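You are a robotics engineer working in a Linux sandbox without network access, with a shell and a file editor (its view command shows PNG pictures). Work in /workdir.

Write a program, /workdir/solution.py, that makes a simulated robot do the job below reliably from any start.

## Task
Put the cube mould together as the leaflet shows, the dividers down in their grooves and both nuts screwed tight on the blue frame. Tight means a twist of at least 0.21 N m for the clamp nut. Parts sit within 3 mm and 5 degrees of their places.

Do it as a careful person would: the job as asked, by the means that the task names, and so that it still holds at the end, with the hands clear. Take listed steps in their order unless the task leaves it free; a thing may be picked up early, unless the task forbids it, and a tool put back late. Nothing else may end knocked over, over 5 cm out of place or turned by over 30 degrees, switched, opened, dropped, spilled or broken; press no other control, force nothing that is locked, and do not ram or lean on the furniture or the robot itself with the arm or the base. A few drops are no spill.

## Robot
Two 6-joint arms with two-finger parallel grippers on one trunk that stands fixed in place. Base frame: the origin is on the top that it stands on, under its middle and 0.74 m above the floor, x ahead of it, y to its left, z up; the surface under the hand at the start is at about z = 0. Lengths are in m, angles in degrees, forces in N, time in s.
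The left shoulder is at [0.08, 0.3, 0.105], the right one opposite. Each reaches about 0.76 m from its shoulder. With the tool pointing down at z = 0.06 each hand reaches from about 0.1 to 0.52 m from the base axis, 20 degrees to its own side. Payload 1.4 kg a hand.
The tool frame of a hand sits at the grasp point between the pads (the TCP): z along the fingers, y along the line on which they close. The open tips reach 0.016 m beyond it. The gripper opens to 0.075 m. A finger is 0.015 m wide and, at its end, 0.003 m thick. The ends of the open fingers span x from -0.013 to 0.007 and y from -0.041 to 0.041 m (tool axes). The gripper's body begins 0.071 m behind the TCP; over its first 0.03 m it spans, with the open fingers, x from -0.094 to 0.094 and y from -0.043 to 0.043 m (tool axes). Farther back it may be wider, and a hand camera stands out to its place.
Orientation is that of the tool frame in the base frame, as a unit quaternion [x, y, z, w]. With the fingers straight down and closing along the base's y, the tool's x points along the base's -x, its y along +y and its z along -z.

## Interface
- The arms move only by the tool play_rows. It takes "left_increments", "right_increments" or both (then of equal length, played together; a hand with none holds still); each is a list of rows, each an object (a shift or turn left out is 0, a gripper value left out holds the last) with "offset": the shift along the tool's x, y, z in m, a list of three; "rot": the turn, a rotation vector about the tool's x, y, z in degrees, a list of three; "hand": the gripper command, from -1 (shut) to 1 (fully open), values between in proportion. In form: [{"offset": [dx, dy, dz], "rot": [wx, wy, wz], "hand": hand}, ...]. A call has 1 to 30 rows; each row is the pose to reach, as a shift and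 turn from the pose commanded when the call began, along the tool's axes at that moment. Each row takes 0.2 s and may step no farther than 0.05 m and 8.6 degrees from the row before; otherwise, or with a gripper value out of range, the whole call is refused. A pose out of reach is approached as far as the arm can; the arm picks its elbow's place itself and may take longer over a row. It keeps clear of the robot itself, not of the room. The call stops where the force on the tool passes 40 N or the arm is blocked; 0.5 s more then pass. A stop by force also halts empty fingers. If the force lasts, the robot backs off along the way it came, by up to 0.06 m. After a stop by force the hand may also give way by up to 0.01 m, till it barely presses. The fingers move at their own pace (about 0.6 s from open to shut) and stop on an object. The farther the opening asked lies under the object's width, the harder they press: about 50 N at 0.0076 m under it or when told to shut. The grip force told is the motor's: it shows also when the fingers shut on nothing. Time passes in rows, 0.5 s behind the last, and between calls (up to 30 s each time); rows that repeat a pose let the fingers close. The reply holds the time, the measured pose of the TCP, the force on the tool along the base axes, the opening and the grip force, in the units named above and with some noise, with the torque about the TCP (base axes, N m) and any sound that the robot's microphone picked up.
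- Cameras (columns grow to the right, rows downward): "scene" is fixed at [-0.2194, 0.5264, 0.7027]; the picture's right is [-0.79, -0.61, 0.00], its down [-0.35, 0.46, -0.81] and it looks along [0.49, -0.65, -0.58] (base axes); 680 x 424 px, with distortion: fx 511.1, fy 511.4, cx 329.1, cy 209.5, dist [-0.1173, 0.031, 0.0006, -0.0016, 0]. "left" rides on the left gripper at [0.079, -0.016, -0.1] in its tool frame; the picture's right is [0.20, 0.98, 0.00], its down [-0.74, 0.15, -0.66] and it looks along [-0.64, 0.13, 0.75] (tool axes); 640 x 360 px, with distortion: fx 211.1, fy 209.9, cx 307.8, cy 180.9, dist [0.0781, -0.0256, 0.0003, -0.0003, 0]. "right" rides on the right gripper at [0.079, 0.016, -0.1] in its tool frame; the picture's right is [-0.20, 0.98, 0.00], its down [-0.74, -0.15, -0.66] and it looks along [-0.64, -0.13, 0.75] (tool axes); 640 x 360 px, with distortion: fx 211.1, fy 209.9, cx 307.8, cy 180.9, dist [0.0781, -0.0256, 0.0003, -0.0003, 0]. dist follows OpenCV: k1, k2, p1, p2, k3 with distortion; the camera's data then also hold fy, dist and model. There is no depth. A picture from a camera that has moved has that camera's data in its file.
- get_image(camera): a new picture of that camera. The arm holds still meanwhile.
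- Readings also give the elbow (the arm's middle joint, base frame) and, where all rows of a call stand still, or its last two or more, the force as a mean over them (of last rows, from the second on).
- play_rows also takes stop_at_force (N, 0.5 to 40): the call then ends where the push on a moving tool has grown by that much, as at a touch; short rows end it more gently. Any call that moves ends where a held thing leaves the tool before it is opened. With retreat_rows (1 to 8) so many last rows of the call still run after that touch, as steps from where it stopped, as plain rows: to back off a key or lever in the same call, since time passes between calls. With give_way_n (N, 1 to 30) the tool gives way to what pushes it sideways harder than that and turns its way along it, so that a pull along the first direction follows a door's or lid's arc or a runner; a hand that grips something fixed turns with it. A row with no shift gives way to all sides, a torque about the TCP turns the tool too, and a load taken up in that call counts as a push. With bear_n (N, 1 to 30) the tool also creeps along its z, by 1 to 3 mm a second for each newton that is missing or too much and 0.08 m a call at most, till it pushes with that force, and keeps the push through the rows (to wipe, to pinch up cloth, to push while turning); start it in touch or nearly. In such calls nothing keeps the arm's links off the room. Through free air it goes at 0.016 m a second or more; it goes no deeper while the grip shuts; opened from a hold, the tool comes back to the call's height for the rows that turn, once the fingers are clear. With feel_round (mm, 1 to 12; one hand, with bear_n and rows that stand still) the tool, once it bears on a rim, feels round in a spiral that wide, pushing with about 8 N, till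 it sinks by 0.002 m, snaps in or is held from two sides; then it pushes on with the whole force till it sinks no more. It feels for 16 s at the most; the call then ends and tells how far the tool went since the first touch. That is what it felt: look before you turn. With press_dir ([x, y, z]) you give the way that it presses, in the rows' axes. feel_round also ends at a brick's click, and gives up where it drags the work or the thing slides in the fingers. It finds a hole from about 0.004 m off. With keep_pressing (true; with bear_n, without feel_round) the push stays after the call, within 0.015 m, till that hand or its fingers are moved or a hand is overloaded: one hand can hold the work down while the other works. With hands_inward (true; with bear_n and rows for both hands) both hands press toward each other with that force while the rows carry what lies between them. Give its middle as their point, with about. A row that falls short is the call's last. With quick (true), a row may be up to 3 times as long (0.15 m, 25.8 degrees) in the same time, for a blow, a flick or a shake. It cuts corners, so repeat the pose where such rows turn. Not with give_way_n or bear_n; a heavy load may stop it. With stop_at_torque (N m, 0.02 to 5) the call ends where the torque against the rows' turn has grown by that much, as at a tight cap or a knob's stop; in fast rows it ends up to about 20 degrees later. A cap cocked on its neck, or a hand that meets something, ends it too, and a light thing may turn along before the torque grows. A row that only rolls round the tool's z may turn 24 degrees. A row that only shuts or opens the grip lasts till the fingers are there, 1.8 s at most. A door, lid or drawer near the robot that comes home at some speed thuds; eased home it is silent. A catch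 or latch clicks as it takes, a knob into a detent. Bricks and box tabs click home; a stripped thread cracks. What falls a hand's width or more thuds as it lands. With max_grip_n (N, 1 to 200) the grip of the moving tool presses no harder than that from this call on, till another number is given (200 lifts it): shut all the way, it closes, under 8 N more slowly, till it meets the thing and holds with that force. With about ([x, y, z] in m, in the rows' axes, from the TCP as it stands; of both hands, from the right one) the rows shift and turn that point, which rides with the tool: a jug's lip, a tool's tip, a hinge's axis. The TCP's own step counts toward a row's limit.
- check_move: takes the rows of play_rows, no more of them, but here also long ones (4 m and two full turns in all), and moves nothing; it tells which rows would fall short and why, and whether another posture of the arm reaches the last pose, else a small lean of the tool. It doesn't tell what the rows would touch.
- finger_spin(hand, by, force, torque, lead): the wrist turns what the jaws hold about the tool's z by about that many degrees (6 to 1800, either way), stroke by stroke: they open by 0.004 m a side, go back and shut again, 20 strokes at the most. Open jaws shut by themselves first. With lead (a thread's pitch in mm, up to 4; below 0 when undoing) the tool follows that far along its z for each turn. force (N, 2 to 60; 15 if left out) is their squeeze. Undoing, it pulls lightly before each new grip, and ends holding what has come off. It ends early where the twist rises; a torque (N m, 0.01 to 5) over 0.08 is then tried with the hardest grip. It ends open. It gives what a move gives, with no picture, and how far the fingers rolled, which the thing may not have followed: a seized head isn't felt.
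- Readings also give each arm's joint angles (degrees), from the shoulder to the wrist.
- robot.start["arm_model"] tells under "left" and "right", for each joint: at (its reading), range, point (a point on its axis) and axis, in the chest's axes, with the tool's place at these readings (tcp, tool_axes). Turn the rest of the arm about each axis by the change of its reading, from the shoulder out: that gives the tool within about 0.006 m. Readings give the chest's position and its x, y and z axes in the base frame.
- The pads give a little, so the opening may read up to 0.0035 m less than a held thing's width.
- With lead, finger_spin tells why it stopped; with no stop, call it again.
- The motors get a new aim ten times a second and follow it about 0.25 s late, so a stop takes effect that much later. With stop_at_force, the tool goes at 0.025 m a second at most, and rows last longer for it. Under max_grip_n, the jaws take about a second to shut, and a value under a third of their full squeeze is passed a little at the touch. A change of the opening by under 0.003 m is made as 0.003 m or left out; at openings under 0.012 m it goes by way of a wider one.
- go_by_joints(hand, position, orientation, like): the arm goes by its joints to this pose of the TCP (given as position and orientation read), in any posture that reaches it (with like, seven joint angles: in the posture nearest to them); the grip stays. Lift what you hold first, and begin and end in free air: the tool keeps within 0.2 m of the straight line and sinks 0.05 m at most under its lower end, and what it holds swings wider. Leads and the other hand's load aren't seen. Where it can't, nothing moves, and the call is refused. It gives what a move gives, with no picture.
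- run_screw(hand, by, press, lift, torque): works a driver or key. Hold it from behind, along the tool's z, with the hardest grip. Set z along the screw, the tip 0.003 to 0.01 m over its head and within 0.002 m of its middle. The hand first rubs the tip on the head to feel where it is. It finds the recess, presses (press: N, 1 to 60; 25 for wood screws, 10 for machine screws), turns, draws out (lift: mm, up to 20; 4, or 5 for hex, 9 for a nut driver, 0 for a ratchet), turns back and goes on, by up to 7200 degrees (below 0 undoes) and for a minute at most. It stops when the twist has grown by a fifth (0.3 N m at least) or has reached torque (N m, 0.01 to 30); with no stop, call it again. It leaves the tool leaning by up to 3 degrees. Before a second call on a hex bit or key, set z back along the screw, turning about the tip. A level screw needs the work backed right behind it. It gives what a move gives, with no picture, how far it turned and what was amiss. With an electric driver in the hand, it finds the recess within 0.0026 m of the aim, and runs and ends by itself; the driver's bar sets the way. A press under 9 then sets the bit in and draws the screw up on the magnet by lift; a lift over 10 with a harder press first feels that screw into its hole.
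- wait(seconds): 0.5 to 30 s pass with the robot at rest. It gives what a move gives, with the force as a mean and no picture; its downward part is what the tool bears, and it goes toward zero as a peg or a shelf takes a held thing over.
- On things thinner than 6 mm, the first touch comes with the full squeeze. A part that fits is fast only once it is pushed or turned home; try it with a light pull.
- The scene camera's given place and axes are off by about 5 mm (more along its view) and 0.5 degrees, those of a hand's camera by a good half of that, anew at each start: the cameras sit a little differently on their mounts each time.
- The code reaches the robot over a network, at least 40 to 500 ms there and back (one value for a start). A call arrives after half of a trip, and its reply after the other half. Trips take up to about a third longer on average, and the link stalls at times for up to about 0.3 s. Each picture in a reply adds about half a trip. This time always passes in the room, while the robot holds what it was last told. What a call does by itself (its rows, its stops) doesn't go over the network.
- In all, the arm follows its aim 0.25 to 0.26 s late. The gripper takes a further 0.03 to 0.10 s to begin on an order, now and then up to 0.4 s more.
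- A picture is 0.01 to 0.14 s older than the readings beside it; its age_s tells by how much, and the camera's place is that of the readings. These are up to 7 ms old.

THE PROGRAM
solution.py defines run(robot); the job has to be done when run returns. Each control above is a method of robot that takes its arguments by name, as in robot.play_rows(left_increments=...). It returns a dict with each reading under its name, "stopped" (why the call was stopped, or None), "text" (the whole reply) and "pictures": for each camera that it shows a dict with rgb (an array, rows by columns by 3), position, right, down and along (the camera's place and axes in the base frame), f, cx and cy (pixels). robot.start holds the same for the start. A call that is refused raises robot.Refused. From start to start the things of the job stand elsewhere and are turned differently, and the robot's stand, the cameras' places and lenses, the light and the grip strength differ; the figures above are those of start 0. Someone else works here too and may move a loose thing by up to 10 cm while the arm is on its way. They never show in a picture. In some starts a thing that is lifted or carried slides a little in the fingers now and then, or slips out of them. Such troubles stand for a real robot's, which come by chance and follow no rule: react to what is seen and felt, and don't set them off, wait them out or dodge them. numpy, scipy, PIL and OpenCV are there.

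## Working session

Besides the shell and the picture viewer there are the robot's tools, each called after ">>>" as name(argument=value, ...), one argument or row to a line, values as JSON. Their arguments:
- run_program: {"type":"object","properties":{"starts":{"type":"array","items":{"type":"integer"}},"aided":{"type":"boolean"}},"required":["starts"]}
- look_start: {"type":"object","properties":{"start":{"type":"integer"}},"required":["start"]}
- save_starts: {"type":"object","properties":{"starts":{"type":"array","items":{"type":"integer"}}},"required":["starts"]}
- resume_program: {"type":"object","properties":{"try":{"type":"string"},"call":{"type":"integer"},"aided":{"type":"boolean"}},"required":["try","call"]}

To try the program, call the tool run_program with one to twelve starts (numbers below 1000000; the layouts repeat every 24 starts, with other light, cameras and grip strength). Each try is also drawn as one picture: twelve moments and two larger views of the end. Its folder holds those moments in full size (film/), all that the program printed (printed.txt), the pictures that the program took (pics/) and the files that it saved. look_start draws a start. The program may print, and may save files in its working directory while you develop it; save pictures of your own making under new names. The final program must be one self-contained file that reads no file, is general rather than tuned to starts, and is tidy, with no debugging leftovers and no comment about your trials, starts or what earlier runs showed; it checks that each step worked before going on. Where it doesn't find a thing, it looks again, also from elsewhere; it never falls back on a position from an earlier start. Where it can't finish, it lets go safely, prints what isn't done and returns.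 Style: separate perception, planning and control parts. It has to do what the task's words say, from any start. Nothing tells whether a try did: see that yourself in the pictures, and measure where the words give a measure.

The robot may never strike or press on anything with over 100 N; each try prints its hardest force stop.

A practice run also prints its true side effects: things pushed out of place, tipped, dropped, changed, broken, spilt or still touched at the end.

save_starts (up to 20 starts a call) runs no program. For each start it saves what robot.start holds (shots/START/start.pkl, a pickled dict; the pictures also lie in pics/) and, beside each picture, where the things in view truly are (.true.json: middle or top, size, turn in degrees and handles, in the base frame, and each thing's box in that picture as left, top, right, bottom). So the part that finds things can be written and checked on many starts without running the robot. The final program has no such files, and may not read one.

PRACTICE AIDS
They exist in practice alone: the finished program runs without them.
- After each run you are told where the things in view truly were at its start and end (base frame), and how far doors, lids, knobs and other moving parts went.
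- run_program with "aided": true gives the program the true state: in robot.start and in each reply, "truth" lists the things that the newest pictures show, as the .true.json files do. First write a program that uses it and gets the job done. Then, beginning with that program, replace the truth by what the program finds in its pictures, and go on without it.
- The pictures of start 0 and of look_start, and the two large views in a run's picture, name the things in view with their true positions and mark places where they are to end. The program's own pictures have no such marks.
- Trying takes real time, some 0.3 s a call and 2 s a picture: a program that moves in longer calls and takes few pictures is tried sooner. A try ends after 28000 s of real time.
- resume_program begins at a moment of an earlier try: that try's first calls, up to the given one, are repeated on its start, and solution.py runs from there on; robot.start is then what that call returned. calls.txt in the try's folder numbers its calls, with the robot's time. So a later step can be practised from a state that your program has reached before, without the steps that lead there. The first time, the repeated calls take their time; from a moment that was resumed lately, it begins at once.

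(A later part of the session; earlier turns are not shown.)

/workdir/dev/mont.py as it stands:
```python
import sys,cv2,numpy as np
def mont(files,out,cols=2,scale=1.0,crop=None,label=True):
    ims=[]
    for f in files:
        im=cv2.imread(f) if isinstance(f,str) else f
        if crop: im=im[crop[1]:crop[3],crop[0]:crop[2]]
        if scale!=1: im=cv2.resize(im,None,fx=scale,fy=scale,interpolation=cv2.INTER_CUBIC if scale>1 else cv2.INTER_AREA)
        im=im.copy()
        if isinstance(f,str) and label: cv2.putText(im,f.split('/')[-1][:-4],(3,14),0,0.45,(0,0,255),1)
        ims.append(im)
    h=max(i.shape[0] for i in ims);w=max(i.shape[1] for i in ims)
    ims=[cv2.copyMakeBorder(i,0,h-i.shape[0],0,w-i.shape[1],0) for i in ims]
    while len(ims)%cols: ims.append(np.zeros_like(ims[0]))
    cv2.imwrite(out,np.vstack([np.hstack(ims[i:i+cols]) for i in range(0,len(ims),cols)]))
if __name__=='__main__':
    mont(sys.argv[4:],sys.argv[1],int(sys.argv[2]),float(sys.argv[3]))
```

View /workdir/pics/m.png

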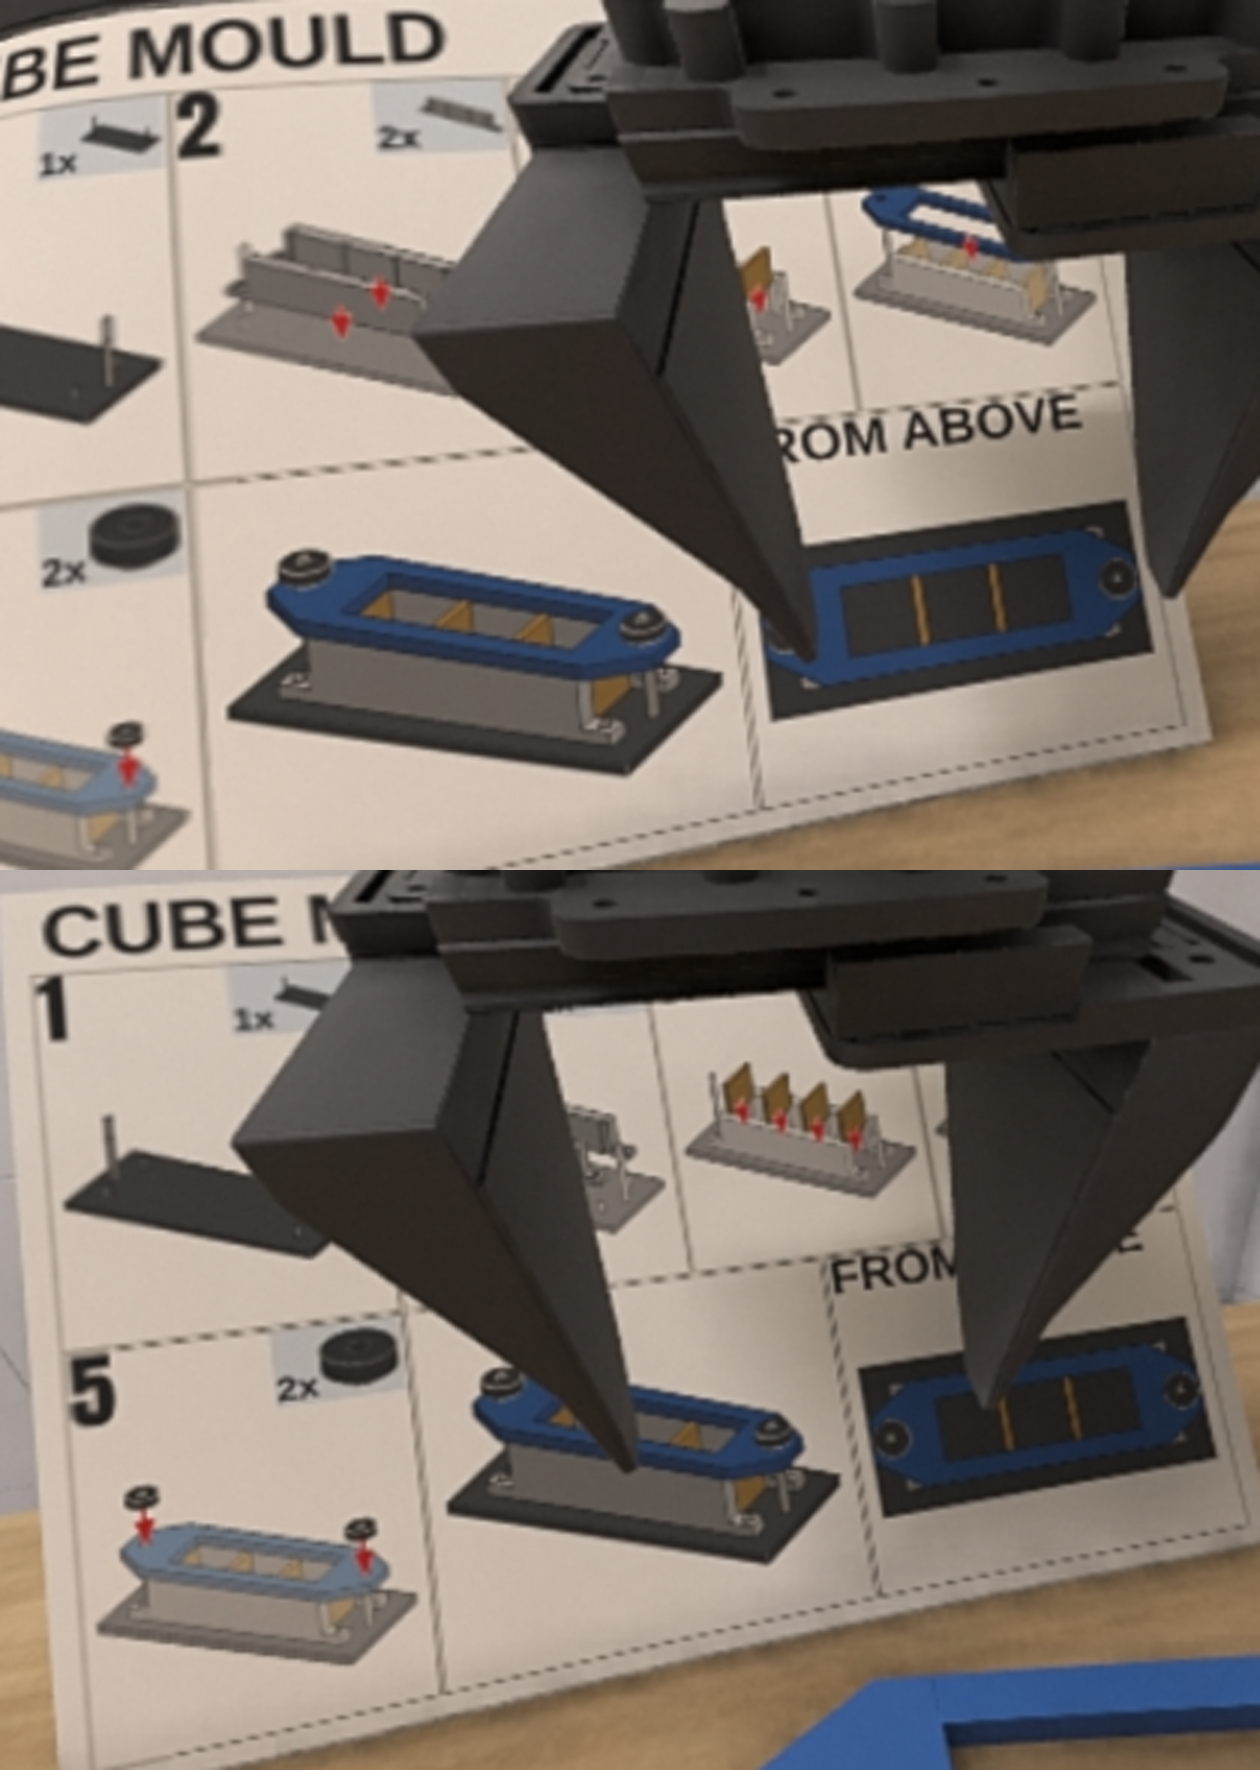

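View /workdir/runs/004_start0/film.png

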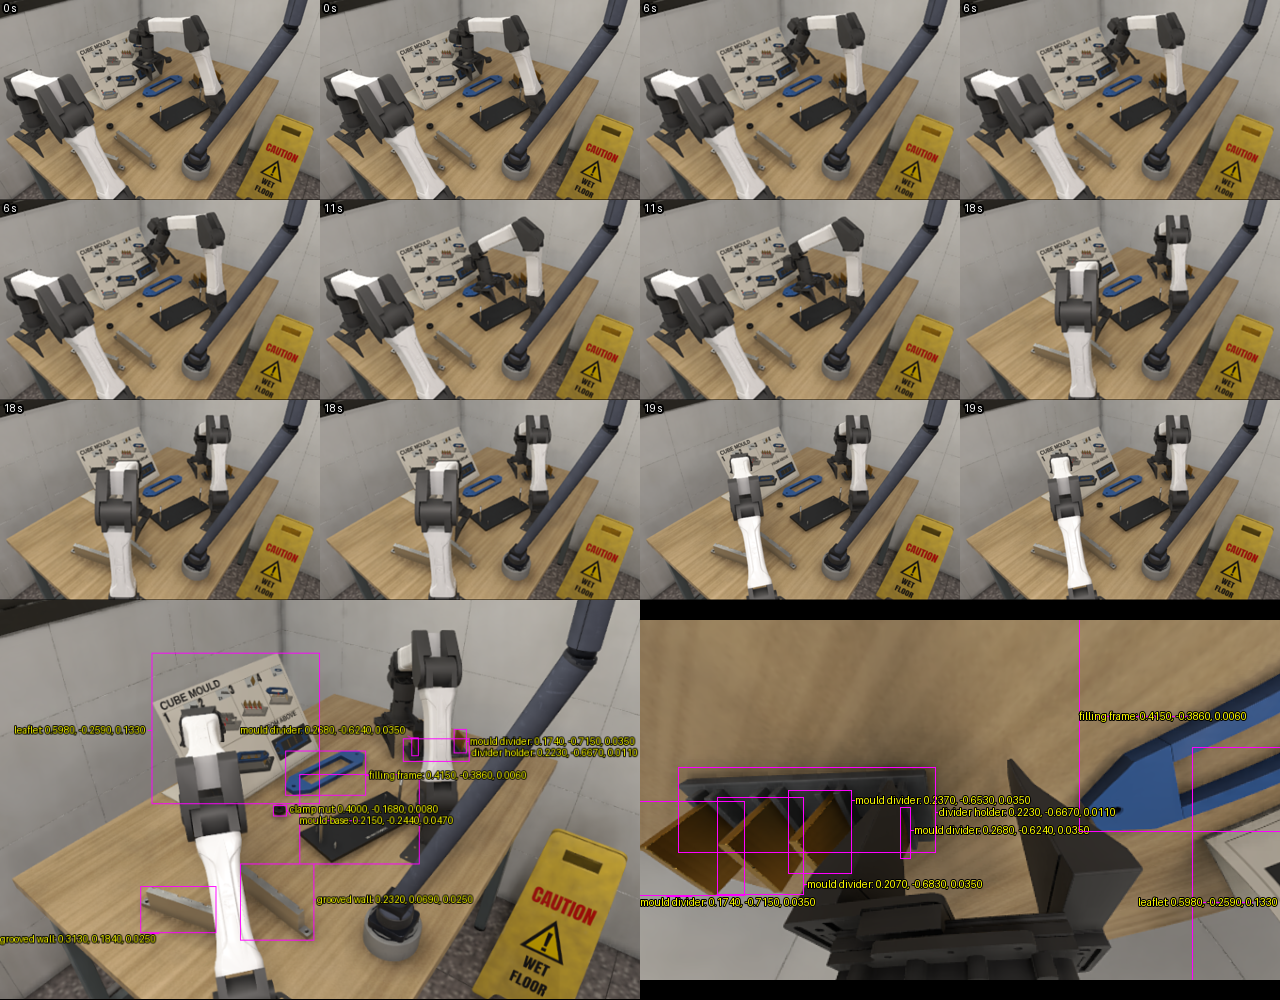

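```bash
cd /workdir; cat > dev/kin0.py <<'E'
import numpy as np,pickle,json,glob
from scipy.spatial.transform import Rotation as Rot
np.set_printoptions(precision=4,suppress=True,linewidth=160)
def fk(m,q):
    T=np.eye(4)
    for i in range(7):
        if i==2: continue
        a=np.array(m['axis'][i]);a/=np.linalg.norm(a);p=np.array(m['point'][i])
        R=Rot.from_rotvec(a*np.radians(q[i]-m['at'][i])).as_matrix()
        A=np.eye(4);A[:3,:3]=R;A[:3,3]=p-R@p;T=T@A
    M=np.eye(4);M[:3,:3]=np.array(m['tool_axes']).T;M[:3,3]=m['tcp']
    T=T@M;T[2,3]+=0.105
    return T
def canon(m,q):
    T=np.eye(4);out=[]
    for i in range(7):
        if i==2: continue
        a=np.array(m['axis'][i]);a/=np.linalg.norm(a);p=np.array(m['point'][i])
        out.append((T[:3,:3]@p+T[:3,3],T[:3,:3]@a))
        R=Rot.from_rotvec(a*np.radians(q[i]-m['at'][i])).as_matrix()
        A=np.eye(4);A[:3,:3]=R;A[:3,3]=p-R@p;T=T@A
    return out
if __name__=='__main__':
    for s in (0,6,11):
      d=pickle.load(open(f'shots/{s}/start.pkl','rb'))
      for side in('left','right'):
        m=d['arm_model'][side]
        q=[0,0,0,90,90,90,0]
        print(s,side,[ (np.round(p,4).tolist(),np.round(a,3).tolist()) for p,a in canon(m,q)], fk(m,q)[:3].round(4).tolist())
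    d=pickle.load(open(f'shots/0/start.pkl','rb'))
    for side,q,p in [('right',[15.4, 15.5, 0.0, 88.1, 53.4, 95.8, 14.1],[0.4452,-0.2004,0.1222]),('right',[-49.5, 27.1, 0.0, 90.9, 63.6, 90.1, -13.2],[0.2696,-0.5614,0.0391]),('left',[38.7, 51.8, 0.0, 44.8, 83.0, 89.8, -1.9],[0.4004,0.0282,0.0587])]:
        print((fk(d['arm_model'][side],q)[:3,3]-p)*1000)
    sizes={}
    for s in range(24):
        d=pickle.load(open(f'shots/{s}/start.pkl','rb'))
        cams=[]
        for side in('left','right'):
            p=d['pictures'][side];R=Rot.from_quat(d[side+'_orientation']).as_matrix()
            cams.append((R.T@(p['position']-np.array(d[side+'_position']))*1000).round(1))
            cams.append(R.T@p['along'])
        if s<5: print(s,cams,p['f'],p['cx'],p['cy'],p['dist'])
        if abs(d['left_position'][0]-0.4)>0.01 or abs(d['right_position'][0]-0.4)>0.01: print('odd start',s,d['left_position'],d['right_position'],d['left_orientation'],d['right_orientation'])
        for c in ['scene','left','right']:
            for th in json.load(open(f'shots/{s}/pics/000_{c}.true.json'))['things']: sizes.setdefault(th['name'],set()).add(tuple(th['size'])+(th['tilt'],))
    print(sizes)
E
python3 dev/kin0.py
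```

```text
0 left [([0.06, 0.3, -0.0409], [0.0, 0.0, -1.0]), ([0.08, 0.2999, 0.0], [-0.0, 1.0, 0.0]), ([0.0799, 0.3, 0.2641], [-0.0, 1.0, -0.0]), ([0.3249, 0.3, 0.324], [-0.0, 1.0, -0.0]), ([0.3645, 0.3, 0.2501], [1.0, 0.0, -0.0]), ([0.325, 0.3, 0.2147], [0.0, 0.0, 1.0])] [[-1.0, -0.0001, -0.0, 0.281], [-0.0001, 1.0, -0.0001, 0.3], [0.0, -0.0, -1.0, 0.1887]]
0 right [([0.06, -0.3, -0.0409], [0.0, 0.0, 1.0]), ([0.08, -0.2999, -0.0], [0.0, 1.0, 0.0]), ([0.08, -0.3, 0.264], [0.0, 1.0, 0.0]), ([0.325, -0.3, 0.324], [0.0, 1.0, 0.0]), ([0.3645, -0.3, 0.25], [-1.0, 0.0, 0.0]), ([0.325, -0.3, 0.2147], [-0.0, -0.0, -1.0])] [[-1.0, 0.0, -0.0001, 0.2809], [0.0, 1.0, -0.0001, -0.3], [0.0001, 0.0, -1.0, 0.1887]]
6 left [([0.06, 0.3, -0.0409], [0.0, 0.0, -1.0]), ([0.08, 0.2999, -0.0], [0.0, 1.0, 0.0]), ([0.08, 0.3, 0.2641], [0.0, 1.0, 0.0]), ([0.325, 0.3, 0.324], [0.0, 1.0, 0.0]), ([0.3645, 0.3, 0.2501], [1.0, -0.0, -0.0]), ([0.325, 0.3, 0.2147], [0.0, -0.0, 1.0])] [[-1.0, -0.0, -0.0, 0.281], [-0.0001, 1.0, 0.0001, 0.3001], [0.0, 0.0001, -1.0, 0.1887]]
6 right [([0.06, -0.3, -0.0409], [0.0, 0.0, 1.0]), ([0.08, -0.3, 0.0], [-0.0, 1.0, 0.0]), ([0.08, -0.3, 0.264], [-0.0, 1.0, -0.0]), ([0.3249, -0.3, 0.324], [-0.0, 1.0, -0.0]), ([0.3645, -0.3, 0.25], [-1.0, -0.0, -0.0]), ([0.325, -0.3, 0.2147], [0.0, -0.0, -1.0])] [[-1.0, 0.0, 0.0001, 0.281], [-0.0, 1.0, -0.0001, -0.3], [-0.0001, -0.0001, -1.0, 0.1887]]
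11 left [([0.06, 0.3, -0.0409], [0.0, 0.0, -1.0]), ([0.08, 0.2999, -0.0], [-0.0, 1.0, 0.0]), ([0.08, 0.3, 0.2641], [-0.0, 1.0, -0.0]), ([0.325, 0.3, 0.324], [-0.0, 1.0, 0.0]), ([0.3645, 0.3, 0.25], [1.0, 0.0, -0.0]), ([0.325, 0.3, 0.2147], [0.0, -0.0, 1.0])] [[-1.0, -0.0, -0.0001, 0.281], [-0.0, 1.0, 0.0, 0.3], [0.0001, 0.0001, -1.0, 0.1887]]
11 right [([0.06, -0.3, -0.0409], [0.0, 0.0, 1.0]), ([0.08, -0.3, 0.0], [0.0, 1.0, 0.0]), ([0.08, -0.3, 0.264], [0.0, 1.0, 0.0]), ([0.325, -0.3, 0.324], [0.0, 1.0, 0.0]), ([0.3645, -0.3, 0.2501], [-1.0, -0.0, -0.0]), ([0.325, -0.3, 0.2147], [-0.0, -0.0, -1.0])] [[-1.0, 0.0001, -0.0, 0.281], [0.0001, 1.0, -0.0001, -0.3], [0.0, -0.0001, -1.0, 0.1887]]
[-0.4079  0.0618 -0.1925]
[ 0.2035 -0.1687 -0.1043]
[-0.011   0.2082  0.3969]
0 [array([ 78.7, -17.2, -99.5]), array([-0.6428,  0.1348,  0.754 ]), array([  78.5,   15.9, -100. ]), array([-0.6415, -0.1321,  0.7557])] 211.1 307.8 180.9 [ 0.0781 -0.0256  0.0003 -0.0003  0.    ]
1 [array([ 77.7, -16.1, -99.5]), array([-0.6422,  0.1343,  0.7547]), array([  77.6,   16.3, -100. ]), array([-0.6411, -0.1326,  0.756 ])] 211.1 307.8 180.9 [ 0.0781 -0.0256  0.0003 -0.0003  0.    ]
2 [array([ 77.8, -15.7, -99.6]), array([-0.6423,  0.1335,  0.7548]), array([ 78. ,  16.5, -99.7]), array([-0.6419, -0.1333,  0.7551])] 211.1 307.8 180.9 [ 0.0781 -0.0256  0.0003 -0.0003  0.    ]
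3 [array([ 78.9, -15.5, -99.6]), array([-0.6427,  0.1326,  0.7545]), array([ 79.1,  16.9, -99.8]), array([-0.6438, -0.1337,  0.7534])] 211.1 307.8 180.9 [ 0.0781 -0.0256  0.0003 -0.0003  0.    ]
4 [array([ 77.9, -16.7, -99.7]), array([-0.6425,  0.1332,  0.7546]), array([  78.4,   16.1, -100. ]), array([-0.6427, -0.1337,  0.7544])] 211.1 307.8 180.9 [ 0.0781 -0.0256  0.0003 -0.0003  0.    ]
odd start 6 [0.3971, 0.297, 0.1086] [0.1872, -0.528, 0.1175] [0.0, 1.0, -0.002, -0.012] [-0.001, 1.0, -0.004, -0.003]
odd start 11 [0.3965, 0.2964, 0.11] [0.1875, -0.6296, 0.1172] [0.0, 1.0, -0.002, -0.013] [0.003, 1.0, -0.01, -0.003]
odd start 13 [0.3986, 0.2973, 0.1309] [0.1579, -0.5363, 0.122] [0.003, 1.0, -0.001, -0.007] [0.003, 1.0, 0.001, -0.005]
odd start 18 [0.3963, 0.2967, 0.1106] [0.1867, -0.6294, 0.1182] [0.0, 1.0, -0.002, -0.013] [0.003, 1.0, -0.009, -0.003]
odd start 19 [0.3971, 0.2966, 0.1099] [0.1882, -0.6289, 0.1174] [0.0, 1.0, -0.002, -0.012] [0.002, 1.0, -0.008, 0.0]
odd start 21 [0.3976, 0.2964, 0.1094] [0.1875, -0.6291, 0.1173] [0.0, 1.0, -0.003, -0.01] [0.002, 1.0, -0.009, -0.001]
odd start 22 [0.3972, 0.297, 0.1097] [0.1882, -0.6284, 0.1174] [0.0, 1.0, -0.001, -0.012] [0.002, 1.0, -0.008, 0.001]
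odd start 23 [0.3966, 0.2968, 0.103] [0.1892, -0.6288, 0.1198] [-0.001, 1.0, -0.002, -0.012] [0.002, 1.0, -0.009, 0.004]
{'mould base': {(0.274, 0.116, 0.094, 0)}, 'grooved wall': {(0.23, 0.016, 0.05, 0)}, 'mould divider': {(0.006, 0.057, 0.05, 0)}, 'filling frame': {(0.272, 0.082, 0.012, 0)}, 'clamp nut': {(0.029, 0.029, 0.016, 0)}, 'leaflet': {(0.42, 0.193, 0.265, 0)}, 'divider holder': {(0.18, 0.076, 0.022, 0)}}
```

```bash
cd /workdir; cat > dev/kin.py <<'E'
import numpy as np, cv2, pickle, time
from scipy.spatial.transform import Rotation as Rot
np.set_printoptions(precision=4,suppress=True,linewidth=160)
DOWN=np.diag([-1.,1.,-1.])
D=np.pi/180
def rot(ax,a):
    c,s=np.cos(a),np.sin(a)
    if ax==0: return np.array([[1,0,0],[0,c,-s],[0,s,c]])
    if ax==1: return np.array([[c,0,s],[0,1,0],[-s,0,c]])
    return np.array([[c,-s,0],[s,c,0],[0,0,1]])
def pose(R=None,p=(0,0,0)):
    T=np.eye(4)
    if R is not None: T[:3,:3]=R
    T[:3,3]=p
    return T
def inv(T): return pose(T[:3,:3].T,-T[:3,:3].T@T[:3,3])
def rv(R): return cv2.Rodrigues(np.ascontiguousarray(R))[0].ravel()
def ex(w): return cv2.Rodrigues(np.asarray(w,float))[0]
SH={'left':0.3,'right':-0.3}
AX=[2,1,1,1,0,2]
OFF=[None,(0.02,0,0.105),(0,0,0.264),(0.245,0,0.06),(0,0,-0.074),(0,0,0)]
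TOOL=pose(DOWN,(-0.044,0,-0.1663))
LO=np.array([-148,-88,-88,-178,-88,-118])*D; HI=np.array([148,118,85,-2,88,118])*D
def links(side,q):
    T=np.eye(4);out=[]
    for i in range(6):
        T=T@pose(rot(AX[i],q[i]),OFF[i] if i else (0.06,SH[side],0)); out.append(T)
    out.append(T@TOOL)
    return out
def fk(side,q): return links(side,q)[-1]
def ik(side,T):
    F=T@inv(TOOL);W=F[:3,3]-[0.06,SH[side],0.105]
    q1=np.arctan2(W[1],W[0]);M=rot(2,-q1)@F[:3,:3]
    q5=np.arcsin(np.clip(-M[1,2],-1,1));phi=np.arctan2(M[0,2],M[2,2]);q6=np.arctan2(M[1,0],M[1,1])
    r=np.hypot(W[0],W[1])-0.02+0.074*np.sin(phi);z=W[2]+0.074*np.cos(phi)
    a,b=0.264,np.hypot(0.245,0.06);d=np.hypot(r,z)
    c=(d*d-a*a-b*b)/(2*a*b)
    if abs(c)>1: return None
    bend=np.arccos(c)
    q2=np.arctan2(r,z)-np.arctan2(b*np.sin(bend),a+b*c)
    q3=bend-np.arctan2(0.245,0.06)
    return np.array([q1,q2,q3,phi-q2-q3,q5,q6])
def margin(q): return -1 if q is None else np.min(np.minimum(q-LO,HI-q))
def fromread(side,j):
    s=1 if side=='right' else -1
    return np.array([s*j[0],j[1],j[3]-90,j[4]-90,-s*(j[5]-90),-s*j[6]])*D
def campose(p): return pose(np.array([p['right'],p['down'],p['along']]).T,p['position'])
def toolpose(rep,side): return pose(Rot.from_quat(rep[side+'_orientation']).as_matrix(),rep[side+'_position'])
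E
cat > /tmp/t.py <<'E'
import sys;sys.path.insert(0,'dev')
from kin import *
for s in (0,6,13):
  d=pickle.load(open(f'shots/{s}/start.pkl','rb'))
  for side in ('left','right'):
    q=fromread(side,d['arm_model'][side]['at']);T=fk(side,q)
    print((T[:3,3]-d[side+'_position'])*1000,(ik(side,T)-q)/D, (inv(T)@campose(d['pictures'][side]))[:3].ravel())
# max height for vertical tool
for r in np.arange(0.1,0.6,0.04):
    row=[]
    for roll in (0,60,90,115):
      for tilt in (0,):
        zs=[z for z in np.arange(0,0.3,0.002) if margin(ik('right',pose(rot(2,roll*D)@DOWN,(0.06+r,-0.3,z))))>=0]
        row.append((round(min(zs),3).item(),round(max(zs),3).item()) if zs else None)
    for tilt in (10,20,30,45):
        zs=[z for z in np.arange(0,0.5,0.002) if margin(ik('right',pose(rot(1,-tilt*D)@DOWN,(0.06+r,-0.3,z))))>=0]
        row.append((round(min(zs),3).item(),round(max(zs),3).item()) if zs else None)
    print(round(r,2),row)
E
python3 /tmp/t.py
```

```text
[0.0229 0.0147 0.0002] [-0. -0.  0. -0.  0.  0.] [ 0.2023 -0.7391 -0.6425  0.0787  0.9794  0.1512  0.1342 -0.0171 -0.0021 -0.6564  0.7543 -0.0996]
[0.2579 0.1809 0.1875] [-0.  0.  0. -0. -0.  0.] [-0.2039 -0.7388 -0.6424  0.0789  0.979  -0.1554 -0.1321  0.0157 -0.0022 -0.6559  0.7549 -0.0997]
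[-0.0434 -0.251  -0.0081] [ 0.  0. -0.  0.  0. -0.] [ 0.2024 -0.739  -0.6425  0.0793  0.9792  0.1523  0.1333 -0.0171 -0.0006 -0.6563  0.7546 -0.0995]
[ 0.0112  0.0298 -0.1421] [-0.  0.  0. -0. -0.  0.] [-0.2033 -0.7389 -0.6424  0.0792  0.9791 -0.1534 -0.1334  0.0161  0.0001 -0.6561  0.7547 -0.0997]
[-0.045   0.0148 -0.0137] [ 0. -0.  0. -0.  0. -0.] [ 0.2033 -0.7378 -0.6437  0.0781  0.9791  0.1535  0.1333 -0.0161  0.0004 -0.6574  0.7536 -0.0996]
[ 0.1619  0.1125 -0.0331] [ 0. -0.  0.  0. -0.  0.] [-0.2026 -0.7378 -0.6439  0.0782  0.9793 -0.1525 -0.1334  0.0164  0.0002 -0.6576  0.7533 -0.0998]
0.1 [(0.0, 0.148), (0.0, 0.14), (0.0, 0.126), (0.0, 0.112), (0.0, 0.168), (0.0, 0.194), (0.0, 0.224), (0.062, 0.29)]
0.14 [(0.0, 0.166), (0.0, 0.16), (0.0, 0.15), (0.0, 0.14), (0.0, 0.192), (0.0, 0.222), (0.0, 0.26), (0.0, 0.326)]
0.18 [(0.0, 0.176), (0.0, 0.172), (0.0, 0.166), (0.0, 0.16), (0.0, 0.208), (0.0, 0.242), (0.0, 0.282), (0.0, 0.35)]
0.22 [(0.0, 0.18), (0.0, 0.178), (0.0, 0.176), (0.0, 0.172), (0.0, 0.216), (0.0, 0.254), (0.0, 0.296), (0.0, 0.366)]
0.26 [(0.0, 0.176), (0.0, 0.178), (0.0, 0.18), (0.0, 0.178), (0.0, 0.218), (0.0, 0.26), (0.0, 0.304), (0.0, 0.376)]
0.3 [(0.0, 0.168), (0.0, 0.172), (0.0, 0.176), (0.0, 0.178), (0.0, 0.212), (0.0, 0.258), (0.0, 0.306), (0.0, 0.378)]
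0.34 [(0.0, 0.152), (0.0, 0.16), (0.0, 0.168), (0.0, 0.172), (0.0, 0.202), (0.0, 0.252), (0.0, 0.302), (0.0, 0.374)]
0.38 [(0.0, 0.128), (0.0, 0.14), (0.0, 0.152), (0.0, 0.16), (0.0, 0.184), (0.0, 0.238), (0.0, 0.29), (0.0, 0.364)]
0.42 [(0.0, 0.09), (0.0, 0.112), (0.0, 0.128), (0.0, 0.142), (0.0, 0.158), (0.0, 0.216), (0.0, 0.272), (0.0, 0.348)]
0.46 [(0.0, 0.032), (0.0, 0.066), (0.0, 0.092), (0.0, 0.112), (0.0, 0.116), (0.0, 0.184), (0.0, 0.244), (0.0, 0.322)]
0.5 [None, None, (0.0, 0.036), (0.0, 0.066), (0.0, 0.046), (0.0, 0.134), (0.0, 0.202), (0.0, 0.29)]
0.54 [None, None, None, None, None, (0.0, 0.056), (0.0, 0.148), (0.0, 0.252)]
0.58 [None, None, None, None, None, None, (0.0, 0.068), (0.0, 0.202)]
```

```bash
cd /workdir; cat > dev/arm0.py <<'E'
MOUNT={'left':pose(np.array([[0.2028,-0.7386,-0.6429],[0.9792,0.1528,0.1333],[0,-0.6566,0.7542]]),(0.0787,-0.0163,-0.0997)),
       'right':pose(np.array([[-0.2028,-0.7386,-0.6429],[0.9792,-0.1528,-0.1333],[0,-0.6566,0.7542]]),(0.0787,0.0163,-0.0997))}
LOG=[]
class Arm:
    def __init__(s,robot,side):
        s.r=robot;s.side=side;s.last=robot.start;s.cmd=toolpose(s.last,side);s.verbose=False
    def meas(s): return toolpose(s.last,s.side)
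    def play(s,Ts,hand=None,**kw):
        while Ts:
            part,Ts=Ts[:30],Ts[30:]
            rows=[]
            for T in part:
                d=inv(s.cmd)@T
                rows.append(dict(offset=d[:3,3].tolist(),rot=(rv(d[:3,:3])/D).tolist()))
                if hand is not None: rows[-1]['hand']=hand
            s.last=s.r.play_rows(**{s.side+'_increments':rows},**kw)
            s.cmd=part[-1]
            s.note()
            if s.last['stopped'] or 'out of reach' in s.last['text']:
                print('STOP',s.last['stopped'],[l for l in s.last['text'].split('\n') if 'reach' in l]); s.cmd=s.meas(); break
        return s.last
    def note(s):
        LOG.append(('move',s.side,s.cmd.copy(),{k:v for k,v in s.last.items() if k not in('pictures',)}))
        if s.verbose:
            m=s.meas()
            print(s.side,'t',s.last['clock'],'cmd',s.cmd[:3,3],'err',((m-s.cmd)[:3,3]*1000).round(1),(rv(m[:3,:3]@s.cmd[:3,:3].T)/D).round(2),'F',s.last[s.side+'_ft_force'],s.last[s.side+'_moment'],'gap',s.last[s.side+'_finger_gap'],s.last[s.side+'_finger_force'])
    def joint(s,T,hold=1,**kw):
        q0=ik(s.side,s.cmd);q1=ik(s.side,T)
        n=1
        while True:
            Ts=[fk(s.side,q0+(q1-q0)*k/n) for k in range(n+1)]
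            if all(np.linalg.norm(a[:3,3]-b[:3,3])<0.04 and np.linalg.norm(rv(a[:3,:3].T@b[:3,:3]))<8*D for a,b in zip(Ts,Ts[1:])): break
            n+=1
        return s.play(Ts[1:]+[T]*hold,**kw)
    def line(s,T,step=0.03,hold=1,**kw):
        d=T[:3,3]-s.cmd[:3,3];w=rv(T[:3,:3]@s.cmd[:3,:3].T)
        n=int(max(1,np.ceil(np.linalg.norm(d)/step),np.ceil(np.linalg.norm(w)/(8*D))))
        return s.play([pose(ex(w*k/n)@s.cmd[:3,:3],s.cmd[:3,3]+d*k/n) for k in list(range(1,n+1))+[n]*hold],**kw)
    def pic(s,tag=''):
        rep=s.r.get_image(camera=s.side)
        LOG.append(('pic',s.side,tag,rep['pictures'][s.side],rep.get('truth'),s.cmd.copy(),{k:v for k,v in s.last.items() if k not in('pictures','truth')}))
        return rep
def dump(): pickle.dump(LOG,open('log.pkl','wb'))
def views(side,target,n,dist,zmin,rng,xmax=0.43,tilt=35,roll=110):
    out=[]
    while len(out)<n:
        az=np.arctan2(target[1]-SH[side],target[0]-0.06)
        R=rot(2,az)@rot(1,-rng.uniform(-5,tilt)*D)@rot(0,rng.uniform(-25,25)*D)@rot(2,rng.uniform(-roll,roll)*D)@DOWN
        ray=MOUNT[side][:3,:3]@np.array([rng.uniform(-.25,.25),rng.uniform(-.45,-.3),1]);ray/=np.linalg.norm(ray)
        p=np.array(target)-R@(MOUNT[side][:3,3]+ray*rng.uniform(*dist))
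        T=pose(R,p)
        cam=(T@MOUNT[side])[:3,3]
        if p[2]>zmin and cam[2]>zmin+0.02 and max(p[0],cam[0])<xmax and min(p[0],cam[0])>0.15 and margin(ik(side,T))>3*D: out.append(T)
    out.sort(key=lambda T:ik(side,T)[5])
    return out
E
cat dev/kin.py dev/arm0.py > solution.py; cat >> solution.py <<'E'
def run(robot):
    rng=np.random.default_rng(0)
    R=Arm(robot,'right');L=Arm(robot,'left')
    tr=robot.start['truth']
    base=[t for t in tr if t['name']=='mould base'][0]['centre']
    for A in (R,L):
        home=pose(rot(1,-20*D)@DOWN,(0.3,SH[A.side]*1.3,0.2))
        A.joint(pose(rot(1,-20*D)@DOWN,A.cmd[:3,3]+[0,0,0.06]))
        A.joint(home)
    for A in (R,L):
        home=A.cmd
        for T in views(A.side,[base[0],base[1],0.01],24,(0.2,0.36),0.15,rng):
            A.joint(T,hold=2);A.pic('base')
        A.joint(home)
    dump()
E
```

```text
(no output)
```

>>> run_program(
  starts=[7],
  aided=true,
)

```text
start 7: the program ran to its end; ended at 148 s after 102 calls; force stops 0; side effects: none; picture: runs/005_start7/film.png
truly, at the start (base frame, m): mould base middle [0.304, -0.065, 0.047], turned -95.0 degrees; grooved wall middle [0.232, 0.256, 0.025], turned 85.0 degrees; grooved wall middle [0.44, 0.267, 0.025], turned -4.0 degrees; mould divider middle [0.232, -0.255, 0.035], turned -103.0 degrees; mould divider middle [0.222, -0.298, 0.035], turned -103.0 degrees; mould divider middle [0.212, -0.341, 0.035], turned -103.0 degrees; mould divider middle [0.202, -0.384, 0.035], turned -103.0 degrees; filling frame middle [0.374, -0.45, 0.006], turned -92.0 degrees; clamp nut middle [0.409, -0.094, 0.008], turned 112.0 degrees; clamp nut middle [0.091, 0.116, 0.008], turned 162.0 degrees; divider holder middle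 [0.217, -0.32, 0.011], turned -103.0 degrees; leaflet middle [0.601, -0.037, 0.133], turned -93.0 degrees
truly, at the end (base frame, m): mould base middle [0.304, -0.065, 0.047], turned -95.0 degrees; grooved wall middle [0.232, 0.256, 0.025], turned 85.0 degrees; grooved wall middle [0.44, 0.267, 0.025], turned -4.0 degrees; mould divider middle [0.232, -0.255, 0.035], turned -103.0 degrees; mould divider middle [0.222, -0.298, 0.035], turned -103.0 degrees; mould divider middle [0.212, -0.341, 0.035], turned -103.0 degrees; mould divider middle [0.202, -0.384, 0.035], turned -103.0 degrees; filling frame middle [0.374, -0.45, 0.006], turned -92.0 degrees; clamp nut middle [0.409, -0.094, 0.008], turned 112.0 degrees; divider holder middle [0.217, -0.32, 0.011], turned -103.0 degrees
```

```bash
cd /workdir; cat runs/005_start7/printed.txt | head; ls runs/005_start7/pics | wc -l; python3 dev/mont.py pics/m.png 3 0.75 $(ls runs/005_start7/pics/*_right.png | sed -n '2~4p') $(ls runs/005_start7/pics/*_left.png | sed -n '2~4p')
cat > /tmp/t.py <<'E'
import sys;sys.path.insert(0,'dev')
from kin import *
L=pickle.load(open('runs/005_start7/log.pkl','rb'))
for side in('left','right'):
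    Ms=[];E=[]
    for e in L:
        if e[0]=='pic' and e[1]==side:
            T=toolpose(e[6],side);M=inv(T)@campose(e[3]);Ms.append(M[:3].ravel())
            E.append(np.r_[(T-e[5])[:3,3]*1000,(ik(side,T)-ik(side,e[5]))/D])
    print(np.mean(Ms,0),np.std(Ms,0));print(np.mean(E,0),np.std(E,0))
E
python3 /tmp/t.py
```

```text
102
[ 0.2046 -0.7377 -0.6433  0.0787  0.9788  0.1542  0.1346 -0.0168 -0.0001 -0.6572  0.7537 -0.0996] [0.0009 0.0009 0.001  0.0006 0.0002 0.0011 0.0012 0.0004 0.0014 0.0009 0.0008 0.0002]
[ 0.1104  0.7564  0.0571  0.074  -0.044   0.0199  0.1167 -0.0222 -0.2555] [1.0594 0.9742 1.3761 0.1978 0.3605 0.4597 0.2675 0.2541 0.1961]
[-0.2004 -0.739  -0.6432  0.0789  0.9797 -0.151  -0.1318  0.0164  0.0002 -0.6566  0.7543 -0.0999] [0.0006 0.0007 0.0007 0.0005 0.0001 0.0009 0.0008 0.0006 0.0011 0.0007 0.0006 0.0002]
[-0.0071 -0.287  -0.4152  0.0127 -0.0131  0.0541 -0.038  -0.0509 -0.2539] [1.0768 0.7777 1.2024 0.3401 0.2337 0.2831 0.3117 0.3569 0.3357]
```

View /workdir/pics/m.png

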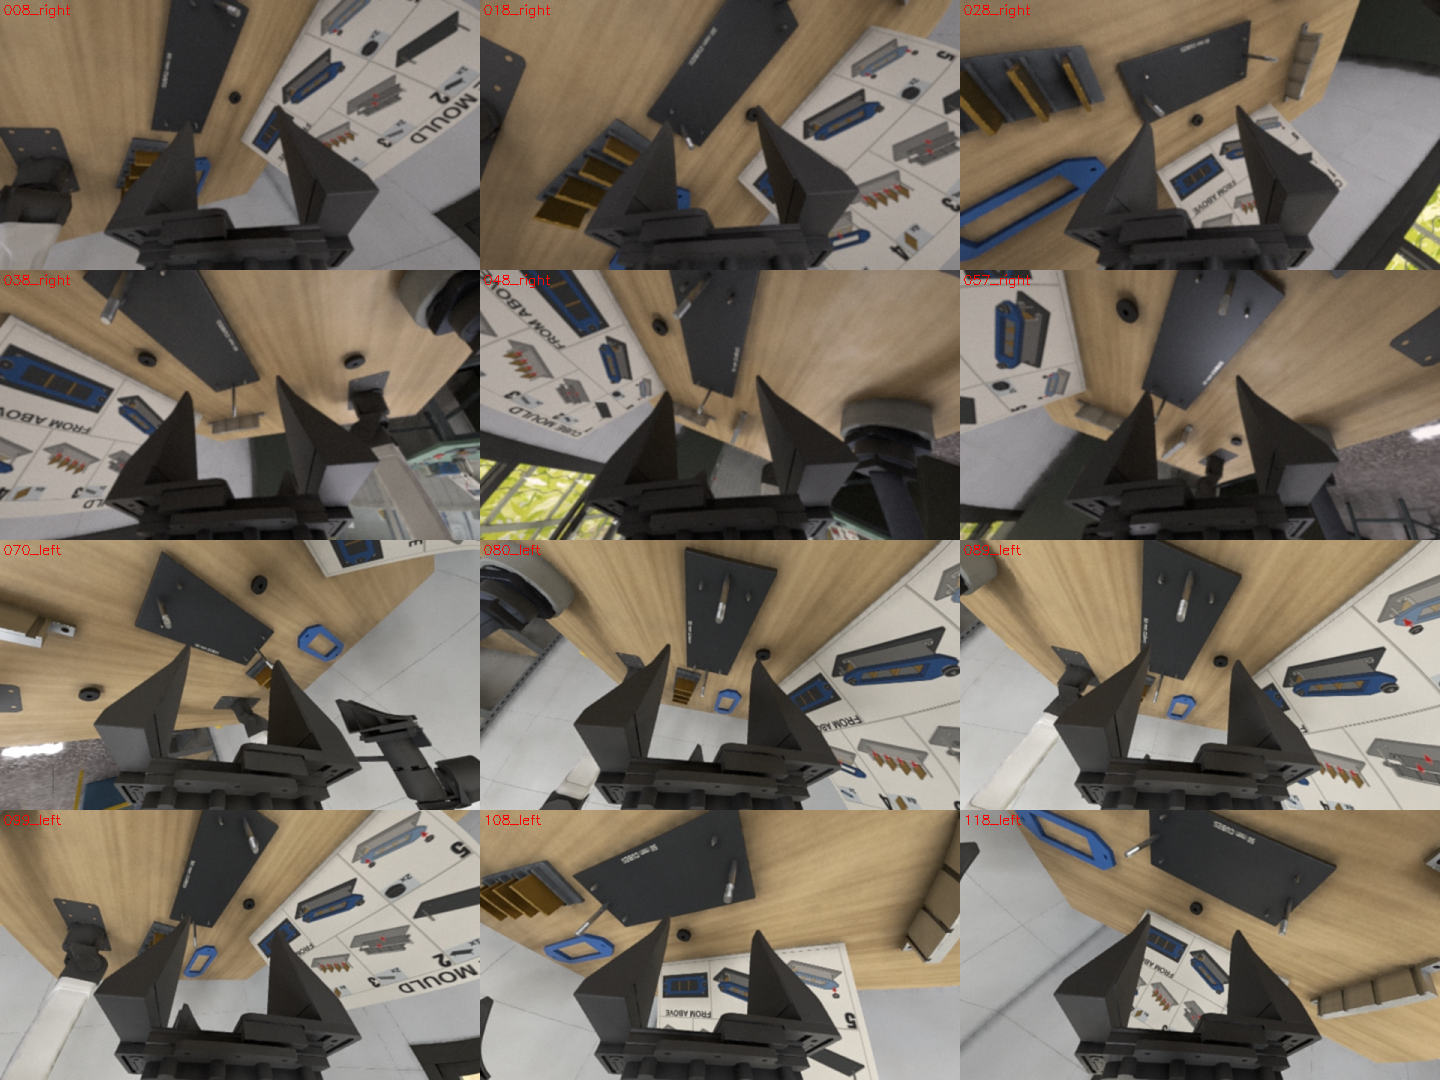

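```bash
cd /workdir; cat dev/kin.py dev/arm0.py > solution.py; cat >> solution.py <<'E'
def close_views(side,target,n,dist,zmin,rng,xmax=0.47,tilt=45,roll=110,camz=0.11):
    out=[]
    for _ in range(20000):
        az=np.arctan2(target[1]-SH[side],target[0]-0.06)
        R=rot(2,az)@rot(1,-rng.uniform(-10,tilt)*D)@rot(0,rng.uniform(-35,35)*D)@rot(2,rng.uniform(-roll,roll)*D)@DOWN
        ray=MOUNT[side][:3,:3]@np.array([rng.uniform(-.2,.2),rng.uniform(-.45,-.3),1]);ray/=np.linalg.norm(ray)
        p=np.array(target)-R@(MOUNT[side][:3,3]+ray*rng.uniform(*dist))
        T=pose(R,p)
        cam=(T@MOUNT[side])[:3,3]
        tips=[(T@[0,y,0.016,1])[2] for y in(-.04,.04)]
        if min(tips)>zmin and cam[2]>max(camz,zmin+0.04) and max(p[0],cam[0])<xmax and min(p[0],cam[0])>0.12 and margin(ik(side,T))>3*D: out.append(T)
        if len(out)==n: break
    out.sort(key=lambda T:ik(side,T)[5])
    return out
def run(robot):
    rng=np.random.default_rng(0)
    R=Arm(robot,'right');L=Arm(robot,'left')
    for A in (R,L):
        home=pose(rot(1,-20*D)@DOWN,(0.3,SH[A.side]*1.3,0.2))
        A.joint(pose(rot(1,-20*D)@DOWN,A.cmd[:3,3]+[0,0,0.06]))
        A.joint(home)
    jobs=[(R,'holder',[0.217,-0.32,0.035],8,(0.15,0.2),0.09),(R,'frame',[0.374,-0.45,0.006],6,(0.17,0.24),0.09),(R,'frameend',[0.370,-0.56,0.006],4,(0.12,0.15),0.04),
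          (R,'stud',[0.294,-0.18,0.06],5,(0.13,0.16),0.115),
          (L,'wall',[0.232,0.256,0.025],10,(0.15,0.22),0.08),(L,'wall2',[0.44,0.267,0.025],6,(0.15,0.22),0.08),(L,'lug',[0.242,0.36,0.02],5,(0.12,0.15),0.07),(L,'nut',[0.091,0.116,0.008],6,(0.11,0.15),0.04)]
    homes={A:A.cmd for A in (R,L)}
    for A,tag,t,n,dist,zmin in jobs:
        for T in close_views(A.side,t,n,dist,zmin,rng,xmax=0.6 if tag=='wall2' else 0.47):
            up=T.copy();up[2,3]=max(T[2,3],0.135)
            if margin(ik(A.side,up))<0: up=T
            A.joint(up,hold=0);A.joint(T,hold=2);A.pic(tag);A.joint(up,hold=0)
        A.joint(homes[A])
    for A in (R,L):
        A.joint(pose(rot(2,-np.sign(SH[A.side])*0*D)@DOWN,(0.3,np.sign(SH[A.side])*0.6,0.12)))
        for h in (1,0.5,0,-0.5,-0.8,-1):
            A.line(A.cmd,hold=5,hand=h);A.pic('finger');print(h,A.last[A.side+'_finger_gap'])
    dump()
E
```

```text
(no output)
```

>>> run_program(
  starts=[7],
  aided=true,
)

```text
start 7: the program ran to its end; ended at 246 s after 174 calls; force stops 0; side effects: none; picture: runs/006_start7/film.png
truly, at the start (base frame, m): mould base middle [0.304, -0.065, 0.047], turned -95.0 degrees; grooved wall middle [0.232, 0.256, 0.025], turned 85.0 degrees; grooved wall middle [0.44, 0.267, 0.025], turned -4.0 degrees; mould divider middle [0.232, -0.255, 0.035], turned -103.0 degrees; mould divider middle [0.222, -0.298, 0.035], turned -103.0 degrees; mould divider middle [0.212, -0.341, 0.035], turned -103.0 degrees; mould divider middle [0.202, -0.384, 0.035], turned -103.0 degrees; filling frame middle [0.374, -0.45, 0.006], turned -92.0 degrees; clamp nut middle [0.409, -0.094, 0.008], turned 112.0 degrees; clamp nut middle [0.091, 0.116, 0.008], turned 162.0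 degrees; divider holder middle [0.217, -0.32, 0.011], turned -103.0 degrees; leaflet middle [0.601, -0.037, 0.133], turned -93.0 degrees
truly, at the end (base frame, m): mould base middle [0.304, -0.065, 0.047], turned -95.0 degrees; grooved wall middle [0.232, 0.256, 0.025], turned 85.0 degrees; grooved wall middle [0.44, 0.267, 0.025], turned -4.0 degrees; mould divider middle [0.232, -0.255, 0.035], turned -103.0 degrees; mould divider middle [0.222, -0.298, 0.035], turned -103.0 degrees; mould divider middle [0.212, -0.341, 0.035], turned -103.0 degrees; mould divider middle [0.202, -0.384, 0.035], turned -103.0 degrees; filling frame middle [0.374, -0.45, 0.006], turned -92.0 degrees; clamp nut middle [0.409, -0.094, 0.008], turned 112.0 degrees; clamp nut middle [0.091, 0.116, 0.008], turned 162.0 degrees; divider holder middle [0.217, -0.32, 0.011], turned -103.0 degrees
1 0.0749
0.5 0.0562
0 0.0382
-0.5 0.0191
-0.8 0.0079
-1 0.0
1 0.0749
0.5 0.0562
0 0.0382
-0.5 0.0191
-0.8 0.0079
-1 0.0
```

```bash
cd /workdir; cat > dev/dv.py <<'E'
import sys;sys.path.insert(0,'/workdir/dev')
from kin import *
from mont import mont
def pics(run,tag=None,side=None):
    return [e for e in pickle.load(open(f'/workdir/runs/{run}/log.pkl','rb')) if e[0]=='pic' and (tag is None or e[2]==tag) and (side is None or e[1]==side)]
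def bgr(e): return np.ascontiguousarray(e[3]['rgb'][:,:,::-1])
def lab(im,t):
    im=im.copy();cv2.putText(im,str(t),(3,14),0,0.5,(0,0,255),1);return im
E
cat > /tmp/t.py <<'E'
import sys;sys.path.insert(0,'dev')
from dv import *
P=pics('006_start7')
mont([lab(bgr(e)[0:200,130:490],f'{i}{e[2]}') for i,e in enumerate(P) if e[2] in('wall','wall2','lug','nut')][:28],'pics/m.png',4,1)
E
python3 /tmp/t.py
```

```text
(no output)
```

View /workdir/pics/m.png

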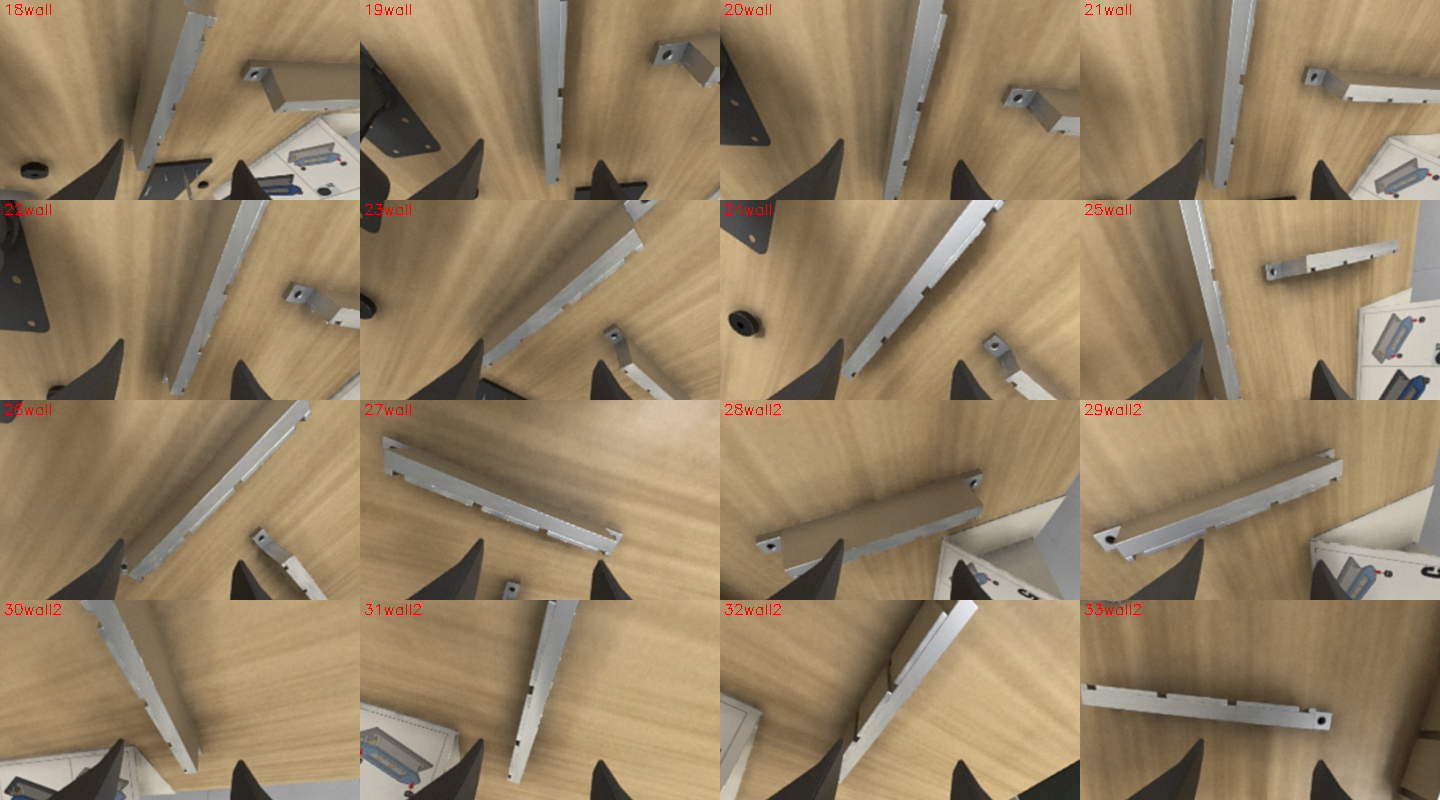

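```bash
cd /workdir; cat > /tmp/t.py <<'E'
import sys;sys.path.insert(0,'dev')
from dv import *
P=pics('006_start7')
print([(i,e[2]) for i,e in enumerate(P)])
mont([lab(bgr(e)[0:200,130:490],f'{i}{e[2]}') for i,e in enumerate(P) if e[2] in('holder','frame','frameend','stud','lug','nut')][:20],'pics/m.png',4,1)
z=lambda i,x,y,w=120,h=80,k=4:cv2.resize(bgr(P[i])[y:y+h,x:x+w],None,fx=k,fy=k,interpolation=cv2.INTER_CUBIC)
mont([z(33,280,75),z(21,340,50),z(32,240,0),z(27,140,25),z(29,135,100),z(19,265,0)],'pics/m2.png',3,1)
E
python3 /tmp/t.py
```

```text
[(0, 'holder'), (1, 'holder'), (2, 'holder'), (3, 'holder'), (4, 'holder'), (5, 'holder'), (6, 'holder'), (7, 'holder'), (8, 'frame'), (9, 'frame'), (10, 'frame'), (11, 'frame'), (12, 'frame'), (13, 'frame'), (14, 'frameend'), (15, 'frameend'), (16, 'frameend'), (17, 'frameend'), (18, 'wall'), (19, 'wall'), (20, 'wall'), (21, 'wall'), (22, 'wall'), (23, 'wall'), (24, 'wall'), (25, 'wall'), (26, 'wall'), (27, 'wall'), (28, 'wall2'), (29, 'wall2'), (30, 'wall2'), (31, 'wall2'), (32, 'wall2'), (33, 'wall2'), (34, 'finger'), (35, 'finger'), (36, 'finger'), (37, 'finger'), (38, 'finger'), (39, 'finger'), (40, 'finger'), (41, 'finger'), (42, 'finger'), (43, 'finger'), (44, 'finger'), (45, 'finger')]
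```

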